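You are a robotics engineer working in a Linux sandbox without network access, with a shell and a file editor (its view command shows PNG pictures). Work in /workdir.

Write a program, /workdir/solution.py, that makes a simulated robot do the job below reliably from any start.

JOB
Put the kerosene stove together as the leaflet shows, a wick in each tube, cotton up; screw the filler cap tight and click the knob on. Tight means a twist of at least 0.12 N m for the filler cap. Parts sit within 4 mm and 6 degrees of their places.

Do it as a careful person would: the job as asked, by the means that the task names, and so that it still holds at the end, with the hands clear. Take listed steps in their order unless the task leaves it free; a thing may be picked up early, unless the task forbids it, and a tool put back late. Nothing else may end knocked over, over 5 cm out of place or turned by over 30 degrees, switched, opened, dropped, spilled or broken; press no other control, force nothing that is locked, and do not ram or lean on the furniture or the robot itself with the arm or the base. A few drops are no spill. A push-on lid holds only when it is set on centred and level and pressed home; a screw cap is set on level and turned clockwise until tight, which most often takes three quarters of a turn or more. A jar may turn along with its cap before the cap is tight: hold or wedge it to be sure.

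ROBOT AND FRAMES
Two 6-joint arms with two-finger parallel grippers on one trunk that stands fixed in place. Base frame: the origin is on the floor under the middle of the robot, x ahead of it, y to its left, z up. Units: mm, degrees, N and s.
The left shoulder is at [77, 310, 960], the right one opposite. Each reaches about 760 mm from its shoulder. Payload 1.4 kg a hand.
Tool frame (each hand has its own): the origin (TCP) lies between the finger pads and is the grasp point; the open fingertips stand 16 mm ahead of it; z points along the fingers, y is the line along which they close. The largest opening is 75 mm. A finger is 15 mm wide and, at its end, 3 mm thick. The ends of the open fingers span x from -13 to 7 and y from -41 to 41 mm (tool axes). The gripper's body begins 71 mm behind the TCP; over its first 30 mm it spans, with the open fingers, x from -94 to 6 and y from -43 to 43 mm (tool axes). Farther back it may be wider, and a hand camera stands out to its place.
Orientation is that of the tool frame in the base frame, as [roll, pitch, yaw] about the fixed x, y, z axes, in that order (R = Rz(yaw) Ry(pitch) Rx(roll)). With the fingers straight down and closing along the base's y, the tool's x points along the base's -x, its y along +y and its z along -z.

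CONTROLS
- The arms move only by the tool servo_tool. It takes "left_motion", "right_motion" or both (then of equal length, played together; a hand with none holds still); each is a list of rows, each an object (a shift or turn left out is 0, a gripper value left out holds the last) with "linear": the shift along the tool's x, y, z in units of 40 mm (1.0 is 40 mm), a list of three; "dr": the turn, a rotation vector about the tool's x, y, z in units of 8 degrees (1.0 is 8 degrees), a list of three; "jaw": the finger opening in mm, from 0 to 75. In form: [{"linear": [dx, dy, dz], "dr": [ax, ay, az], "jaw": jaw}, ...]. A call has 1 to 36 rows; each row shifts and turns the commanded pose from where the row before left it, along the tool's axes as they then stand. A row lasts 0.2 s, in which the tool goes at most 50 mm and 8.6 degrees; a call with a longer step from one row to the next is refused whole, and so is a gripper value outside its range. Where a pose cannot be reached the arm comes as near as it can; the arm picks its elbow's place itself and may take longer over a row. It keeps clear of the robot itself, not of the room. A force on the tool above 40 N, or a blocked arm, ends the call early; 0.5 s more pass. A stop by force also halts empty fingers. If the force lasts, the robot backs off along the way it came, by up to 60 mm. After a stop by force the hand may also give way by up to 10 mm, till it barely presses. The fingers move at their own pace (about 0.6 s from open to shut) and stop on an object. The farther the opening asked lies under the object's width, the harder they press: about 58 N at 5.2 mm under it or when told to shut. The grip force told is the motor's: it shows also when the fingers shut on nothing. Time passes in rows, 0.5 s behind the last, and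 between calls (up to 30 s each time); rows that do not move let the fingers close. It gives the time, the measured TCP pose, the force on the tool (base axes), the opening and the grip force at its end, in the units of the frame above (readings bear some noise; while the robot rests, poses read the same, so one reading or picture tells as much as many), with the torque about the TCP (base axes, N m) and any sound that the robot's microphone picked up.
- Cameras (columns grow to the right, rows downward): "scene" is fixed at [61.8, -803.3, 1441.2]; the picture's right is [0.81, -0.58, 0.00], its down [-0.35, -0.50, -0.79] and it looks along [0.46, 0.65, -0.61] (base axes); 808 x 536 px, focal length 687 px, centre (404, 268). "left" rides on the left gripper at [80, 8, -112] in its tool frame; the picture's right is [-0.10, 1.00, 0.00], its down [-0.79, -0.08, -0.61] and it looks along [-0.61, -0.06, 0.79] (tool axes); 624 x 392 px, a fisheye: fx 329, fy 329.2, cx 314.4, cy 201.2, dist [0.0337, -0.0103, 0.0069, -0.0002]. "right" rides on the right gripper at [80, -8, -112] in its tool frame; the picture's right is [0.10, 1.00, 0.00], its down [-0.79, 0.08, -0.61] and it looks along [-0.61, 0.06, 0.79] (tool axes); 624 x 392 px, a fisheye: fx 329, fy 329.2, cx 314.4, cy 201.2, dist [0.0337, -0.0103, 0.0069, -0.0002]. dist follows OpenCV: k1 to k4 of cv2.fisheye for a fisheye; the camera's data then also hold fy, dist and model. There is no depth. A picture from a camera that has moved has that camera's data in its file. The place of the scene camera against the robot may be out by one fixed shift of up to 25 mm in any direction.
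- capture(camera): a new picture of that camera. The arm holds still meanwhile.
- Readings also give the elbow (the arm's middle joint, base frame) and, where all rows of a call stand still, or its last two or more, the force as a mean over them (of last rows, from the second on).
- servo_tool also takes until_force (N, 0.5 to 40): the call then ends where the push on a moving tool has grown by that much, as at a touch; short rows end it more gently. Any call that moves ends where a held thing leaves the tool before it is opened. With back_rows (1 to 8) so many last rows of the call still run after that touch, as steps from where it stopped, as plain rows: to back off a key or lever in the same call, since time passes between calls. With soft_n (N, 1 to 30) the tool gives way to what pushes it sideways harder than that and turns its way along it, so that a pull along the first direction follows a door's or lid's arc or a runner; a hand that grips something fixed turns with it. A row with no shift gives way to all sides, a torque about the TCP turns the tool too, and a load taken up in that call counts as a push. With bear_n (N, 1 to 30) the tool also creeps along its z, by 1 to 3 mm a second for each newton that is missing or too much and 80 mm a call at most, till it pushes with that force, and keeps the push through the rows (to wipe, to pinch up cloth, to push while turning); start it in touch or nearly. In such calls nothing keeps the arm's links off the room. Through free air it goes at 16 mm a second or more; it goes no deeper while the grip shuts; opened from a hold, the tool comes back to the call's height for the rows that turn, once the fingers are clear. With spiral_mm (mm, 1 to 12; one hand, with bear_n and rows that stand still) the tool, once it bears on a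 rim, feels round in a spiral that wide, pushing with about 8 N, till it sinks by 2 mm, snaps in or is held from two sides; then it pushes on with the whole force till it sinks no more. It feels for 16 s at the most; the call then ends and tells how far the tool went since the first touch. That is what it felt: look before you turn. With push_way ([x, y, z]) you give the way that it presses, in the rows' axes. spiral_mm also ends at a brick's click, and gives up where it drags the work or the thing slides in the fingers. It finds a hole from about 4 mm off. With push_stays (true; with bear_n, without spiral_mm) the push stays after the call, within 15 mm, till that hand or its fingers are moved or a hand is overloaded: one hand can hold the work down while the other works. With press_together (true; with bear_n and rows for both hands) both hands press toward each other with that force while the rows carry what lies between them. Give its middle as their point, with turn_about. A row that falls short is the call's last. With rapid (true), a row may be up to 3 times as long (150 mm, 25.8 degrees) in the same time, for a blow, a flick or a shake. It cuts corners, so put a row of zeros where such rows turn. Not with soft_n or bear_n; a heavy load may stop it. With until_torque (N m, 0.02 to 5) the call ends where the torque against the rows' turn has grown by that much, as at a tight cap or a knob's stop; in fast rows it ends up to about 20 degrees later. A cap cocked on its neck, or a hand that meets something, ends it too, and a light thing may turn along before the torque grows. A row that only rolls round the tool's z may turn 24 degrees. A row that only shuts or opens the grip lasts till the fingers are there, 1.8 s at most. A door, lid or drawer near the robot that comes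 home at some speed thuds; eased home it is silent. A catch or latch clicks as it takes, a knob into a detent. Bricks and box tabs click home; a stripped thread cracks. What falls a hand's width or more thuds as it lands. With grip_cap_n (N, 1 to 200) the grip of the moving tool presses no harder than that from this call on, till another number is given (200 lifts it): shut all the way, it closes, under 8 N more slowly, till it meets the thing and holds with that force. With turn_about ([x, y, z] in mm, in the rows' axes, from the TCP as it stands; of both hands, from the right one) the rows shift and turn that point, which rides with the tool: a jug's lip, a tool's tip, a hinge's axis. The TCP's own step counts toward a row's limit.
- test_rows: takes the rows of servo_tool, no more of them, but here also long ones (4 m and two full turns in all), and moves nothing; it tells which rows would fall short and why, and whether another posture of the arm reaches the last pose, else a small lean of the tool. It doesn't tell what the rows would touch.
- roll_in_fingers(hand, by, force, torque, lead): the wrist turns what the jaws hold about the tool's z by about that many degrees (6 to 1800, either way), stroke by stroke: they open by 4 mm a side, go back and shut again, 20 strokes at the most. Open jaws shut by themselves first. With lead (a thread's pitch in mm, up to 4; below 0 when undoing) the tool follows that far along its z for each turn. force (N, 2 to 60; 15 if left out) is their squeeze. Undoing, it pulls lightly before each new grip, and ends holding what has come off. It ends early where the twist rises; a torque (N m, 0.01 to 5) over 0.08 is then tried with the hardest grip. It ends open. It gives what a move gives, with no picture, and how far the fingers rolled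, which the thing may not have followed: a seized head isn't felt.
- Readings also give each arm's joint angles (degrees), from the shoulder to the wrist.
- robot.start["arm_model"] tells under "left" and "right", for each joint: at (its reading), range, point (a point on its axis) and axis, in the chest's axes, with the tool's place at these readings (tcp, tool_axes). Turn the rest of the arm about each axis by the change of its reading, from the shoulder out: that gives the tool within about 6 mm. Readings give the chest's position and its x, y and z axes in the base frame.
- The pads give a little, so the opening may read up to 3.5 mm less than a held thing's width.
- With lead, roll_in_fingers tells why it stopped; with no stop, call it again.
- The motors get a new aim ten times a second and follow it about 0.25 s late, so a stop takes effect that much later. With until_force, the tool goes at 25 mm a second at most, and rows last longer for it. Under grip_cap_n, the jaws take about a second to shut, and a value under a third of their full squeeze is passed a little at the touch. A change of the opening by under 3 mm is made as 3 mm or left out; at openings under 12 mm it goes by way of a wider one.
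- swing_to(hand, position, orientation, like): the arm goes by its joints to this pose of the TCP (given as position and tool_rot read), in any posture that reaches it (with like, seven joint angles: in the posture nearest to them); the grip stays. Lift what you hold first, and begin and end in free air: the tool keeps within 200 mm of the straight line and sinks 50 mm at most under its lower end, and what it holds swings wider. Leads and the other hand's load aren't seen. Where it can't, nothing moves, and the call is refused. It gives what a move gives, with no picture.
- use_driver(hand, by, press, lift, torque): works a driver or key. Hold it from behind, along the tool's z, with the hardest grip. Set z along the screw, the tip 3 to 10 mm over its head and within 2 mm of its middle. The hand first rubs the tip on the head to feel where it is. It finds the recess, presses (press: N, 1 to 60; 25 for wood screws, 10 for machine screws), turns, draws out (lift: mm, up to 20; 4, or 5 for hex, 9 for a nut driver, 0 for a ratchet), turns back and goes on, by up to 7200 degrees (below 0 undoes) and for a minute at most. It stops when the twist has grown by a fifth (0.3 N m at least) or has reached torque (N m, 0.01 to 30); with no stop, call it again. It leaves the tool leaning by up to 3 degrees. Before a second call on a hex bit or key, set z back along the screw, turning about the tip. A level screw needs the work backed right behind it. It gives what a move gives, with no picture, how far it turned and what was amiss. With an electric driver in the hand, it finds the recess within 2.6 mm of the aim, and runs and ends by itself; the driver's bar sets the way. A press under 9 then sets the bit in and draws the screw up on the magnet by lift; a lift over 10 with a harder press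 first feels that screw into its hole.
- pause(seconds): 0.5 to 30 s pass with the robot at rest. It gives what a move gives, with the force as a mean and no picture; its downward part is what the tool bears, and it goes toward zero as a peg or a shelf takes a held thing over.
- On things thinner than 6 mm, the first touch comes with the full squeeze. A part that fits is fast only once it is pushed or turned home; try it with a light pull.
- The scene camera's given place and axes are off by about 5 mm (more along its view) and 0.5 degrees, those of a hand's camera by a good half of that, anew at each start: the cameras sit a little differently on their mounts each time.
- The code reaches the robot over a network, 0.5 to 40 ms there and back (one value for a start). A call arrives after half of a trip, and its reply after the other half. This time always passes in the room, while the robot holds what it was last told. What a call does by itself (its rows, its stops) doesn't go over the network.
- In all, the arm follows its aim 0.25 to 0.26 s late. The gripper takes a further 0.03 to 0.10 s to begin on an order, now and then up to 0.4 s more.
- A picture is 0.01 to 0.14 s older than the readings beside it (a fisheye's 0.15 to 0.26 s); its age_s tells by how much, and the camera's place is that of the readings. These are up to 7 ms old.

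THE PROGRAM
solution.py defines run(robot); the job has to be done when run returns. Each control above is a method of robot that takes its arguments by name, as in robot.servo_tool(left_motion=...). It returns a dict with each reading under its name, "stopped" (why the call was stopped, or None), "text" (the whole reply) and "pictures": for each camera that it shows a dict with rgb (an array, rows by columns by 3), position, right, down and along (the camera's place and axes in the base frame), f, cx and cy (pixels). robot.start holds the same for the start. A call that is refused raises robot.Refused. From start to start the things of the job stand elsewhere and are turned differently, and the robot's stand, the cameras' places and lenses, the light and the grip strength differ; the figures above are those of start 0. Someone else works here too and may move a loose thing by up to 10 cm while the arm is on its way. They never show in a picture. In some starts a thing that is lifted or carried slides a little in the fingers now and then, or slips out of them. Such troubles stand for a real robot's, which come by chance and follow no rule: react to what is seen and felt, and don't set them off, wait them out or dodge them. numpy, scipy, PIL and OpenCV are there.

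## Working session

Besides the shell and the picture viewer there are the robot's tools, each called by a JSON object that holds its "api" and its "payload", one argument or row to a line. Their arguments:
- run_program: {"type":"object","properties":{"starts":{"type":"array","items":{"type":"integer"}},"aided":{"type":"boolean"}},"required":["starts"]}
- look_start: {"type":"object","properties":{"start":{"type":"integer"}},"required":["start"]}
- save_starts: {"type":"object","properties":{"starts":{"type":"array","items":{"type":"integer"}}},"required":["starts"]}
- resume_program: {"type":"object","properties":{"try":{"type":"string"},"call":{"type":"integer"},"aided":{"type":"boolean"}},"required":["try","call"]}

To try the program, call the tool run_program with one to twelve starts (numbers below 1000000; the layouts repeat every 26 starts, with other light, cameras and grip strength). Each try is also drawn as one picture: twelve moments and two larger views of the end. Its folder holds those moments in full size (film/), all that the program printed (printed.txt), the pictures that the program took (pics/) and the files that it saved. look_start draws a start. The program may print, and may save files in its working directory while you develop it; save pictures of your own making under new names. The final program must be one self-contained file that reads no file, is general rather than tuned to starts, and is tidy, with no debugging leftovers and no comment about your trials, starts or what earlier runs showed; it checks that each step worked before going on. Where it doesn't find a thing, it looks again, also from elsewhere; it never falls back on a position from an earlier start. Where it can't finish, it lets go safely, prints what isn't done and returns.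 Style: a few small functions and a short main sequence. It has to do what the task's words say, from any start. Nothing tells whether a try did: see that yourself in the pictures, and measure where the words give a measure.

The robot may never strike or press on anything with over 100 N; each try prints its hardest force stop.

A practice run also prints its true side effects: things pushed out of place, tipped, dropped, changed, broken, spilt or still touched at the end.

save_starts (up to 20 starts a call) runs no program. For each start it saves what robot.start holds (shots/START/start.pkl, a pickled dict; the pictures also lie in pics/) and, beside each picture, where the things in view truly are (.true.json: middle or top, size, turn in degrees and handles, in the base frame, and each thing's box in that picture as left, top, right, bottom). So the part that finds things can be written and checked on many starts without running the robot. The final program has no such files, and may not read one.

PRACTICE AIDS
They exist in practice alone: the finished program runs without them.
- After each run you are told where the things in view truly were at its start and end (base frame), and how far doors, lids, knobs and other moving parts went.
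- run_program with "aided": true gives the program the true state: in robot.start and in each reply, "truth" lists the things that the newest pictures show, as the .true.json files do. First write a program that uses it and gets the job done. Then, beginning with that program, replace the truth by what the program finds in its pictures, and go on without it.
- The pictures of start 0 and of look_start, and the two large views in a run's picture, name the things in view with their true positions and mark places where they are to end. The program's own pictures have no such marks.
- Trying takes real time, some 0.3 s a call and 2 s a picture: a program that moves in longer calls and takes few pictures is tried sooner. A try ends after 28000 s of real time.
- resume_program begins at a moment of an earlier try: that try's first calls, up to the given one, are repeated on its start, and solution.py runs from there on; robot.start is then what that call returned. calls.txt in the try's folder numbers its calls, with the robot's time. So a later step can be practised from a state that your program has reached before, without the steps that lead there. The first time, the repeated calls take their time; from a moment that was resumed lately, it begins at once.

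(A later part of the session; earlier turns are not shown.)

```bash
cd /workdir; wc -l src/*; cat mk.sh lg.sh fin.sh
```

```text
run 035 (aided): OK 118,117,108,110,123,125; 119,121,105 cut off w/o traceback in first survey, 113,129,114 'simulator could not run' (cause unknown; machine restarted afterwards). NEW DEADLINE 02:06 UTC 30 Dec
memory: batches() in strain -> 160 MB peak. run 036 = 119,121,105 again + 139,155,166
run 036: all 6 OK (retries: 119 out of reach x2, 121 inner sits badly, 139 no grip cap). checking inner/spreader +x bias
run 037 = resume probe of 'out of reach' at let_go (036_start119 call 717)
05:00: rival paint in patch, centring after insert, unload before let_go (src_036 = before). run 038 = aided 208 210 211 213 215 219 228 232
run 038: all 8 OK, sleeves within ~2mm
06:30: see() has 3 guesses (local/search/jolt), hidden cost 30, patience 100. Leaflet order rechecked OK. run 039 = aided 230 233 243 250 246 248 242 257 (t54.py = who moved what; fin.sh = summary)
   93 src/a_math.py
  178 src/b_shapes.py
  133 src/c_see.py
  134 src/d_world.py
  250 src/e_arm.py
   84 src/e_parts.py
  225 src/f_find.py
  123 src/g_plan.py
  183 src/h_move.py
  105 src/i_main.py
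 1508 total
#!/bin/sh
# ./mk.sh            -> final solution.py ;  ./mk.sh extra.py ... -> core + extras
cd /workdir; cat src/[a-z]_*.py > core.py; cat core.py "$@" > solution.py; python3 -c "import ast;ast.parse(open('solution.py').read())"
#!/bin/sh
d=${1:-$(ls -d runs/* | tail -1)}; sed -E 's/np.float64//g; s/array//g; s/  */ /g; s/\[ /[/g; s/ \]/]/g; s/-0\. /0 /g; s/\.([] ])/\1/g' $d/log.txt | cut -c1-250
#!/bin/sh
# retries, end state and true sleeve offsets of runs
for d in "$@"; do echo "== ${d#runs/} $(./lg.sh $d | tail -1)"; ./lg.sh $d | grep 'PRINT\|Error' | cut -c1-150
./lg.sh $d | awk '/^> seated/{n=$4} /^ p[0-9]+/{last=$0} /^< seated/&&n~/inner|flame|outer|heat|pan/{k=split(last,a,"at "); gsub(/[][]|true/," ",a[k]); split(a[k],v," "); printf "%s(%.1f,%.1f) ", n, v[1]+v[4], v[2]+v[5]} END{print ""}'; done
```

```bash
cd /workdir && cat src/a_math.py src/b_shapes.py src/c_see.py
```

```text
"""Assembles the kerosene stove: knob, filler cap, wicks, sleeves, spreader, shield, pan support.

Lengths are in mm and angles in degrees. The world frame lies on the work board under the stove.
"""
from functools import partial
from itertools import product

import cv2
import numpy as np
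from numpy.linalg import inv, norm
from scipy.sparse.csgraph import dijkstra
from scipy.spatial import ConvexHull
from scipy.spatial.transform import Rotation

X, Y, Z = np.eye(3)
RAD = np.pi / 180
BUNCH = 16


class Trouble(Exception):
    """A step did not go as it should."""


# ---------------------------------------------------------------- geometry

def frame(shift=(0, 0, 0), turn=(0, 0, 0)):
    """Rigid transforms from shifts and rotation vectors, which broadcast."""
    shift, turn = np.broadcast_arrays(np.asarray(shift, float), np.asarray(turn, float))
    m = np.tile(np.eye(4), shift.shape[:-1] + (1, 1))
    m[..., :3, :3] = Rotation.from_rotvec(turn.reshape(-1, 3) * RAD).as_matrix().reshape(m[..., :3, :3].shape)
    m[..., :3, 3] = shift
    return m


def spin(axis, angle):
    return frame(turn=np.multiply.outer(angle, axis))


def twist(v):
    return frame(v[..., :3], v[..., 3:])


def untwist(m):
    return np.r_[m[:3, 3], Rotation.from_matrix(m[:3, :3]).as_rotvec(degrees=True)]


def adjoint(m):
    """Carries a twist from frame m to the frame that m is given in."""
    r = m[:3, :3]
    return np.block([[r, np.cross(m[:3, 3], r.T).T * RAD], [0 * r, r]])


def apply(m, points):
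    return points @ np.swapaxes(m[..., :3, :3], -1, -2) + m[..., None, :3, 3]


def unit(v):
    return v / (norm(v, axis=-1, keepdims=True) + 1e-12)


def polar(radius, angle):
    return radius * np.cos(angle * RAD), radius * np.sin(angle * RAD)


def grid(*axes):
    return np.stack(np.meshgrid(*axes, indexing='ij'), -1).reshape(-1, len(axes)).astype(float)


def batches(items, size):
    return [items[k:k + size] for k in range(0, len(items), size)]


def bunches(points):
    """Points in bunches of near neighbours, each led by its most central one."""
    if len(points) <= BUNCH:
        return np.resize(points[norm(points - points.mean(0), axis=1).argsort()], (1, BUNCH, 3))
    points, half = points[points[:, np.ptp(points, axis=0).argmax()].argsort()], -len(points) // (2 * BUNCH) * -BUNCH
    return np.r_[bunches(points[:half]), bunches(points[half:])]


def pointing(place, yaw, pitch):
    """Tool pose: fingers down, leant away from the camera's side by pitch, then turned by yaw."""
    return frame(place) @ spin(Z, yaw) @ spin(Y, 180 - np.asarray(pitch, float))


def raised(pose, height):
    return frame(np.multiply.outer(height, Z)) @ pose


def tilt_of(pose):
    return np.arccos(np.clip(pose[..., 2, 2], -1, 1)) / RAD


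# ---------------------------------------------------------------- shapes

# Mean and spread of (green - red, yellow - blue, brightness), in log units.
PAINTS = {
    'air': ((-.06, .17, 5.0), (.15, .2, .5)),
    'board': ((-.03, .15, 5.35), (.04, .07, .22)),
    'side': ((-.13, .31, 4.8), (.05, .08, .25)),
    'wood': ((-.26, .45, 4.9), (.1, .13, .28)),
    'cup': ((-.21, .5, 4.6), (.06, .13, .34)),
    'hand': ((-.05, .13, 4.1), (.05, .08, .5)),
    'green': ((.32, .19, 4.4), (.14, .09, .3)),
    'leaf': ((.33, .17, 4.7), (.15, .09, .3)),
    'moss': ((.5, .14, 4.15), (.12, .09, .25)),
    'brass': ((-.26, 1.2, 4.5), (.12, .32, .45)),
    'gilt': ((-.2, 1.1, 4.75), (.13, .4, .45)),
    'bore': ((-.4, 1.55, 3.7), (.1, .45, .4)),
    'red': ((-.95, .62, 4.7), (.28, .2, .32)),
    'hole': ((-1.35, .85, 3.7), (.45, .3, .5)),
    'black': ((-.06, .17, 4.1), (.05, .09, .35)),
    'steel': ((-.06, .21, 4.75), (.06, .09, .33)),
    'dotted': ((-.08, .24, 4.7), (.06, .1, .33)),
    'inside': ((-.06, .2, 4.35), (.05, .07, .3)),
    'rim': ((-.02, .1, 5.15), (.05, .09, .4)),
    'disc': ((0, .06, 5.2), (.04, .06, .3)),
    'tin': ((-.1, .28, 4.6), (.06, .11, .3)),
    'cotton': ((-.06, .21, 5.05), (.05, .1, .4)),
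}
PAINT = {name: k for k, name in enumerate(PAINTS)}
HUE, HUE_SPREAD = np.array(list(PAINTS.values())).transpose(1, 0, 2)
BACKGROUND = [PAINT[name] for name in ('air', 'board', 'side', 'wood')]


def beads(lengths, gap):
    """Evenly spaced fractions along pieces of these lengths, and the piece that each lies on."""
    n = np.round(lengths / gap).astype(int)
    piece = np.repeat(np.arange(len(n)), n)
    return piece, (np.arange(n.sum()) - (np.cumsum(n) - n)[piece] + .5) / n[piece]


class Shape:
    """A body of lathes (x, y, [(radius, z, paint), ...]) and convex blocks (corners, paint)."""

    def __init__(self, lathes=(), blocks=()):
        self.bands = np.reshape([(x, y, a[0], a[1], b[0], b[1] + 1e-3 * (a[1] == b[1]), PAINT[a[2]])
                                 for x, y, line in lathes for a, b in zip(line, line[1:])], (-1, 7))
        self.rings = np.reshape([(x, y, *v[:2]) for x, y, line in lathes for v in line], (-1, 4))
        self.tubes = [(x, y, *np.sort([v[:2] for v in line], 0)[[0, -1]].T) for x, y, line in lathes]
        self.blocks, edges = [], []
        for corners, paint in blocks:
            hull = ConvexHull(corners)
            faces = hull.equations
            self.blocks.append((np.unique(faces.round(5), axis=0), PAINT[paint]))
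            edges += [hull.points[np.delete(hull.simplices[i], k)] for (i, k), j in np.ndenumerate(hull.neighbors)
                      if j > i and faces[i, :3] @ faces[j, :3] < .99]
        self.edges = np.reshape(edges, (-1, 2, 3))
        points = self.outline(1e4 * X, 4)[0]
        self.middle = (points.min(0) + points.max(0)) / 2
        self.radius = norm(points - self.middle, axis=1).max() + 2

    def outline(self, eye, gap):
        """Points and tangents on the edges, and on the silhouettes as seen from the eye."""
        x, y, r0, z0, r1, z1, _ = self.bands.T
        cos = (r0 + (eye[2] - z0) * (r1 - r0) / (z1 - z0)) / np.hypot(eye[0] - x, eye[1] - y)
        lines = [self.edges]
        for side in (1, -1):
            a = np.arctan2(eye[1] - y, eye[0] - x) + side * np.arccos(np.clip(cos, -1, 1))
            ends = [np.c_[x + r * np.cos(a), y + r * np.sin(a), z] for r, z in ((r0, z0), (r1, z1))]
            lines.append(np.stack(ends, 1)[abs(cos) < 1])
        lines = np.concatenate(lines)
        span = lines[:, 1] - lines[:, 0]
        i, t = beads(norm(span, axis=1), gap)
        j, a = beads(2 * np.pi * self.rings[:, 2], gap)
        (x, y, r, z), (c, s) = self.rings[j].T, polar(1, 360 * a)
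        return (np.r_[lines[i, 0] + t[:, None] * span[i], np.c_[x + r * c, y + r * s, z]],
                np.r_[unit(span[i]), np.c_[-s, c, 0 * a]])

    def cast(self, eye, rays):
        """Distance along each ray from the eye to the body, and the paint that it meets."""
        x, y, r0, z0, r1, z1, paints = self.bands.T[..., None]
        dx, dy, dz = rays.T
        slope = (r1 - r0) / (z1 - z0)
        x, y, r = eye[0] - x, eye[1] - y, r0 + slope * (eye[2] - z0)
        a, b = dx * dx + dy * dy - (slope * dz) ** 2, x * dx + y * dy - r * slope * dz
        disc = b * b - a * (x * x + y * y - r * r)
        hits, paints = [], [*paints[:, 0]] * 2
        for side in (1, -1):
            t = (side * np.sqrt(abs(disc)) - b) / a
            z = eye[2] + t * dz
            hits += [*np.where((disc > 0) & (t > 0) & ((z - z0) * (z - z1) <= 0), t, np.inf)]
        for faces, paint in self.blocks:
            along = faces[:, :3] @ rays.T + 1e-12
            t = -(faces[:, :3] @ eye + faces[:, 3])[:, None] / along
            enter, leave = np.where(along < 0, t, -np.inf).max(0), np.where(along > 0, t, np.inf).min(0)
            hits.append(np.where((enter < leave) & (enter > 0), enter, np.inf))
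            paints.append(paint)
        return np.min(hits, 0), np.array(paints, int)[np.argmin(hits, 0)]

    def distance(self, points):
        """How far points lie outside the body, on the safe side."""
        gaps = [(faces[:, :3] @ points.T + faces[:, 3:]).max(0) for faces, _ in self.blocks]
        for x, y, (r0, r1), (z0, z1) in self.tubes:
            r, z = np.hypot(points[:, 0] - x, points[:, 1] - y), points[:, 2]
            dr, dz = np.maximum(r - r1, r0 - r if r0 else -r1), np.maximum(z0 - z, z - z1)
            gaps.append(np.where((dr > 0) & (dz > 0), np.hypot(dr, dz), np.maximum(dr, dz)))
        return np.min(gaps, 0)

    def skin(self, gap):
        """Points all over the surface."""
        eyes = 1e4 * np.c_[(*polar(1, np.arange(0, 180, 15)), np.zeros(12))]
        points = [self.outline(eye, gap)[0] for eye in eyes]
        for faces, _ in self.blocks:
            own = points[0][(points[0] @ faces[:, :3].T + faces[:, 3]).max(1) < .1]
            cloud = grid(*[np.arange(a, b + 1, gap) for a, b in zip(own.min(0), own.max(0))])
            points.append(cloud[abs((cloud @ faces[:, :3].T + faces[:, 3]).max(1) + gap / 2) <= gap / 2 + .1])
        points = np.concatenate(points)
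        return points[np.unique((points / gap * 1.5).round(), axis=0, return_index=True)[1]]


def pipe(x, y, outer, inner, z0, z1, paint, lip=None, bore=None):
    return x, y, [(outer, z0, paint), (outer, z1, lip or paint), (inner, z1, bore or paint),
                  (inner, z0, lip or paint), (outer, z0, paint)]


def finger(side):
    cuts = [grid((back, 6.4), (side * inner, side * outer), (z,)) for z, back, inner, outer in
            ((15.9, -6, 0, 2.8), (-10.6, -27.7, .5, 7.5), (-49.6, -65, 3.8, 23.7), (-66, -90, 3.8, 23.7))]
    return Shape(blocks=[(np.r_[a, b], 'hand') for a, b in zip(cuts, cuts[1:])])


TABLE_EDGE, TABLE_TOP = -245, -12
PAN_FLOOR, NECK_SHOULDER, TUBE_TOP, POST_SHOULDER = 75.5, 84.2, 103.2, 195.2
TUBES = [polar(40, 22.5 + 45 * k) for k in range(8)]
POSTS = [polar(90, 120 * k) for k in range(3)]
CUPS = [(-160, 69 + 38 * k) for k in range(8)]
NECK, PIN = polar(94.1, 162), polar(122.3, 207)

STOVE = Shape(
    [(0, 0, [(110, 0, 'green'), (115, 5, 'green'), (115, 45.7, 'green'), (105.8, 56.4, 'green'), (0, 62, '')]),
     (0, 0, [(0, 69.6, 'steel'), (74.8, 69.6, 'steel'), (74.8, PAN_FLOOR, 'steel'), (0, PAN_FLOOR, '')]),
     pipe(0, 0, 74.8, 72.3, PAN_FLOOR, 83, 'steel', 'rim'),
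     (*NECK, [(11.5, 56, 'steel'), (11.5, 84.2, 'steel'), (9.85, 84.2, 'brass'), (9.85, 94.4, 'brass'),
              (7.6, 94.4, 'inside'), (0, 94.4, '')]),
     (*PIN, [(3.3, 66, 'steel'), (3.3, 79, 'steel'), (0, 79, '')])]
    + [pipe(*at, 7.9, 5.85, PAN_FLOOR, TUBE_TOP, 'brass', bore='bore') for at in TUBES]
    + [(*at, [(6.1, 56, 'green'), (6.1, POST_SHOULDER, 'green'), (3.5, POST_SHOULDER, 'steel'),
              (3.5, 203, 'steel'), (1.5, 207, 'steel'), (0, 207, '')]) for at in POSTS],
    [(apply(spin(Z, 207), grid((50, 130.6), (-5, 5), (63, 66))), 'steel')])
RACK = Shape([pipe(*at, 9.7, 6.5, 0, 14, 'cup') for at in CUPS])
BOARD = Shape(blocks=[(grid((-215, 125), (-420, 420), (-.02, 0)), 'board'),
                      (grid((-215, 125), (-420, 420), (TABLE_TOP, -.02)), 'side')])
TABLE = Shape(blocks=[(grid((TABLE_EDGE, 400), (-900, 900), (-60, TABLE_TOP)), 'wood')])
LEAFLET = Shape(blocks=[(grid((160, 400), (-100, 520), (TABLE_TOP, 260)), 'air')])
STAND = Shape([(60, y, [(65, 856, 'hand'), (65, 1100, 'hand'), (0, 1100, '')]) for y in (300, -300)],
              [(grid((-95, 162), (-425, 425), (700, 856)), 'hand')])
FINGERS = {side: finger(side) for side in (1, -1)}
HAND = Shape([(-44, 0, [(0, -205, 'hand'), (32, -205, 'hand'), (32, -100, '')])],
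             [(grid((-94, 10), (-46, 46), (-102, -65)), 'hand'), (grid((-98, -70), (-18, 18), (-138, -102)), 'hand'),
              (grid((-15, 80), (-12, 12), (-133, -114)), 'hand')])
CAMERA = Shape(blocks=[(grid((-15, 15), (-15, 15), (-28, 2)), 'hand')])
LIMBS = [Shape([(0, 0, [(0, -30, 'hand'), (42, -30, 'hand'), (42, end, 'hand'), (0, end, '')])])
         for end in (300, 290, 105, 105)]

WICK = Shape([(0, 0, [(0, 0, 'tin'), (3.5, 0, 'tin'), (5, 2, 'tin'), (5, 28, 'cotton'), (4.6, 29, 'cotton'),
                      (4.6, 51.5, 'cotton'), (0, 52, '')])])
KNOB = Shape([(0, 0, [(0, 14, 'hole'), (4.3, 14, 'hole'), (4.3, 0, 'red'), (10.7, 0, 'red'), (10.8, 16, 'red'),
                      (11.3, 22, 'red'), (8.5, 28, 'red'), (0, 28, '')])])
CAP = Shape([(0, 0, [(0, 14, 'bore'), (11, 14, 'bore'), (11, 0, 'brass'), (15.1, 0, 'brass'), (15.1, 15, 'brass'),
                     (13.6, 18, 'gilt'), (0, 18, '')])])
INNER = Shape([pipe(0, 0, 29.7, 27.8, 0, 88, 'dotted', 'rim', 'inside')])
OUTER = Shape([pipe(0, 0, 52, 50.2, 0, 96, 'dotted', 'rim', 'inside')])
SHIELD = Shape([pipe(0, 0, 69.1, 67.1, 0, 112, 'green', 'leaf', 'moss')])
SPREADER = Shape([(0, 0, [(0, 0, 'inside'), (26.5, 0, 'inside'), (26.5, 8, 'inside'), (33, 8, 'disc'),
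                          (33, 10, 'disc'), (7, 13.5, '')]),
                  (0, 0, [(7, 13.5, 'steel'), (7, 25.5, 'steel'), (5.5, 28, 'disc'), (0, 28, '')])])
SUPPORT = Shape([pipe(0, 0, 103, 98.5, 0, 11, 'black')] + [pipe(*at, 8.4, 4.5, 0, 11.5, 'black') for at in POSTS],
                [(apply(spin(Z, a), grid((38.6, 102), (-1.7, 1.7), (4, 25))), 'black') for a in range(30, 360, 60)])


# ---------------------------------------------------------------- pictures

class Picture:
    """A picture from a hand's fisheye camera."""

    def __init__(self, data, camera):
        self.camera = camera
        self.rgb = data['rgb'].astype(np.float32)
        red, green, blue = np.log(self.rgb + 8).transpose(2, 0, 1)
        self.hue = np.dstack([green - red, (red + green) / 2 - blue, (red + green + blue) / 3])
        strokes = np.uint8([np.eye(11), np.eye(11)[::-1], np.eye(11)[[5] * 11], np.eye(11)[[5] * 11].T])
        around = np.min([cv2.morphologyEx(green, cv2.MORPH_CLOSE, stroke) for stroke in strokes], 0)
        self.looks = np.dstack([self.hue, cv2.GaussianBlur(np.float32(around - green > .25), (0, 0), 5)])
        self.focal, self.centre = np.array([data['f'], data['fy']]), np.array([data['cx'], data['cy']])
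        self.lens = np.r_[data['dist'][::-1], 1]

    def project(self, points):
        r = norm(points[..., :2], axis=-1, keepdims=True) + 1e-9
        angle = np.arctan2(r, points[..., 2:])
        return self.centre + self.focal * points[..., :2] / r * angle * np.polyval(self.lens, angle ** 2)

    def rays(self, pixels):
        xy = (pixels - self.centre) / self.focal
        angle = bent = norm(xy, axis=-1, keepdims=True) + 1e-9
        for _ in range(5):
            angle = bent / np.polyval(self.lens, angle ** 2)
        return np.concatenate([xy / bent * np.sin(angle), np.cos(angle)], -1)

    def holds(self, pixels):
        half = np.array(self.rgb.shape[1::-1]) / 2
        return (abs(pixels - half) < half - 4).all(-1)


def sample(image, pixels):
    flat = np.float32(pixels).reshape(-1, 2)
    rows = np.resize(flat, (len(flat) // 1024 + 1, 1024, 2))
    values = cv2.remap(image, rows, None, cv2.INTER_LINEAR, borderMode=cv2.BORDER_REPLICATE)
    return values.reshape(-1, image.shape[2])[:len(flat)].reshape(*pixels.shape[:-1], image.shape[2])


def likeness(looks, paint):
    """The log-likelihood that a paint shows this hue and this density of dark dots."""
    misses = 4 * np.log1p(((looks[..., :3] - HUE[paint]) / HUE_SPREAD[paint]) ** 2 / 7) + np.log(HUE_SPREAD[paint])
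    return (paint == PAINT['dotted']) * np.minimum(200 * looks[..., 3] - 4, 5) - misses.sum(-1)


def cast(view, rays):
    """Depth and paint along rays, for a view {thing: its pose in the camera's frame}."""
    depth, paint = np.full(len(rays), np.inf), np.zeros(len(rays), int)
    for thing, pose in view.items():
        middle = apply(pose, thing.shape.middle)[0]
        k = np.flatnonzero(middle @ middle - np.maximum(rays @ middle, 0) ** 2 < thing.shape.radius ** 2)
        if len(k):
            d, p = thing.shape.cast(inv(pose)[:3, 3], rays[k] @ pose[:3, :3])
            paint[k], depth[k] = np.where(d < depth[k], p, paint[k]), np.minimum(d, depth[k])
    return depth, paint


class Contour:
    """The visible paint borders of some things, and how they shift when these things move."""

    def __init__(self, picture, view, things, spacing):
        pieces = []
        for k, thing in enumerate(things):
            pose, eye = view[thing], inv(view[thing])[:3, 3]
            own, tangent = thing.shape.outline(eye, .7 * spacing * max(norm(eye), 120) / picture.focal[0])
            moves = np.concatenate([np.broadcast_to(np.eye(3), (len(own), 3, 3)),
                                    np.cross(np.eye(3), own[:, None]) * RAD], 1)
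            pieces.append((np.full(len(own), k), apply(pose, own), tangent @ pose[:3, :3].T, moves @ pose[:3, :3].T))
        owner, points, tangent, moves = map(np.concatenate, zip(*pieces))
        pixels, depth = picture.project(points), norm(points, axis=1)
        along = picture.project(points + .1 * tangent) - pixels
        normal = unit(along)[:, ::-1] * (1, -1)
        run = np.cumsum(np.minimum(norm(np.diff(pixels, axis=0, prepend=0), axis=1) / spacing, 1)) // 1
        k = np.flatnonzero((points[:, 2] > 10) & picture.holds(pixels) & (np.diff(run, prepend=0) > 0))
        k = k[cast(view, unit(points[k]))[0] > depth[k] - 1]
        beside = np.concatenate([pixels[k] + step * normal[k] for step in (.4, 1.8, -.4, -1.8)])
        a, far_a, b, far_b = cast(view, picture.rays(beside))[1].reshape(4, -1)
        shaded = ((far_a == PAINT['hand']) | (far_b == PAINT['hand'])) & (things[0].shape not in FINGERS.values())
        k, a, b = (values[(a != b) & ~shaded] for values in (k, far_a, far_b))
        self.picture, self.owner, self.pixels, self.normal = picture, owner[k], pixels[k], normal[k]
        self.shift = (picture.project(points[k, None] + .01 * moves[k]) - pixels[k, None]) / .01
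        weight = (HUE[a] - HUE[b]) / (HUE_SPREAD[a] ** 2 + HUE_SPREAD[b] ** 2)
        contrast = (weight * (HUE[a] - HUE[b])).sum(1)
        self.weight, self.clear = weight / (contrast[:, None] + 1e-9), contrast > 1.5

    def search(self, shift, x, rng):
        """Cross-entropy search for the unknowns x, of unit prior, that lay the contour on the picture."""
        k = rng.permutation(np.flatnonzero(self.clear))[:400]
        if len(k) < 8:
            return x
        gain, ways = np.linalg.svd(shift[k].transpose(0, 2, 1).reshape(-1, len(x)), full_matrices=False)[1:]
        ways = ways[:max(1, min(6, (gain > np.sqrt(len(k))).sum()))]
        shift, mean, cov = ways @ shift[k], np.zeros(len(ways)), 1.5 * np.eye(len(ways))
        for blur in (3, 2.6, 2.2, 1.8, 1.4):
            hue = cv2.GaussianBlur(self.picture.hue, (0, 0), blur)
            tries = np.r_[[mean], rng.multivariate_normal(mean, cov, 400)]
            pixels, step = self.pixels[k] + np.einsum('nj,kji->nki', tries, shift), 1.3 * blur * self.normal[k]
            match = ((sample(hue, pixels + step) - sample(hue, pixels - step)) * self.weight[k]).sum(2)
            best = tries[np.argsort(.002 * (tries ** 2).sum(1) - np.clip(match, -.3, .7).mean(1))[:25]]
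            mean, cov = best[:8].mean(0), np.cov(best.T) + .15 * cov
        return x + mean @ ways

    def edges(self, reach):
        """Offsets along each normal, and how much an edge at each looks like the expected one."""
        steps = np.arange(-reach - 3, reach + 3.1, .5)
        pixels = self.pixels[:, None] + steps[:, None] * self.normal[:, None]
        along = self.normal[:, None, ::-1] * (1, -1)
        rgb, hue = (sum(sample(image, pixels + k * along) for k in (-1, 0, 1)) / 3
                    for image in (self.picture.rgb, self.picture.hue))
        slope = norm(rgb[:, 8:-2] + rgb[:, 7:-3] + rgb[:, 6:-4] - rgb[:, 4:-6] - rgb[:, 3:-7] - rgb[:, 2:-8], axis=2)
        low, mid, high = slope[:, :-2], slope[:, 1:-1], slope[:, 2:]
        match = ((hue[:, 11:-1] - hue[:, 1:-11]) * self.weight[:, None]).sum(2)
        match = np.where(self.clear[:, None], np.clip(2 * match - .2, 0, 1), .6)
        offsets = steps[6:-6] + np.clip(.25 * (high - low) / np.maximum(2 * mid - low - high, 1e-6), -1, 1)
        return offsets, ((mid >= low) & (mid > high)) * match * mid ** 2 / (mid ** 2 + 45 ** 2)

    def refine(self, shift, x, reach):
        """Draws the contour onto nearby edges; gives the unknowns x and their covariance.

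        One more unknown allows for glare and blur, which make a thing look stouter or slimmer."""
        offsets, strength = self.edges(reach)
        outward = np.sign(((self.pixels - self.pixels.sum(0) / max(len(offsets), 1)) * self.normal).sum(1))
        gain, x, step = np.c_[(shift * self.normal[:, None]).sum(2), .6 * outward], np.r_[x, 0], np.zeros(len(x) + 1)
        for width in np.linspace(reach / 2, reach / 6 + .35, 5):
            pull = strength * np.exp(-.5 * ((offsets - (gain @ step)[:, None]) / width) ** 2)
            aim, self.found = (pull * offsets).sum(1) / (pull.sum(1) + 1e-9), pull.sum(1) / (pull.sum(1) + .15)
            weight = self.found / (2.25 + width ** 2)
            cov = inv(gain.T @ (gain * weight[:, None]) + np.eye(len(x)))
            step = cov @ (gain.T @ (weight * aim) - x)
        return (x + step)[:-1], cov[:-1, :-1]
```

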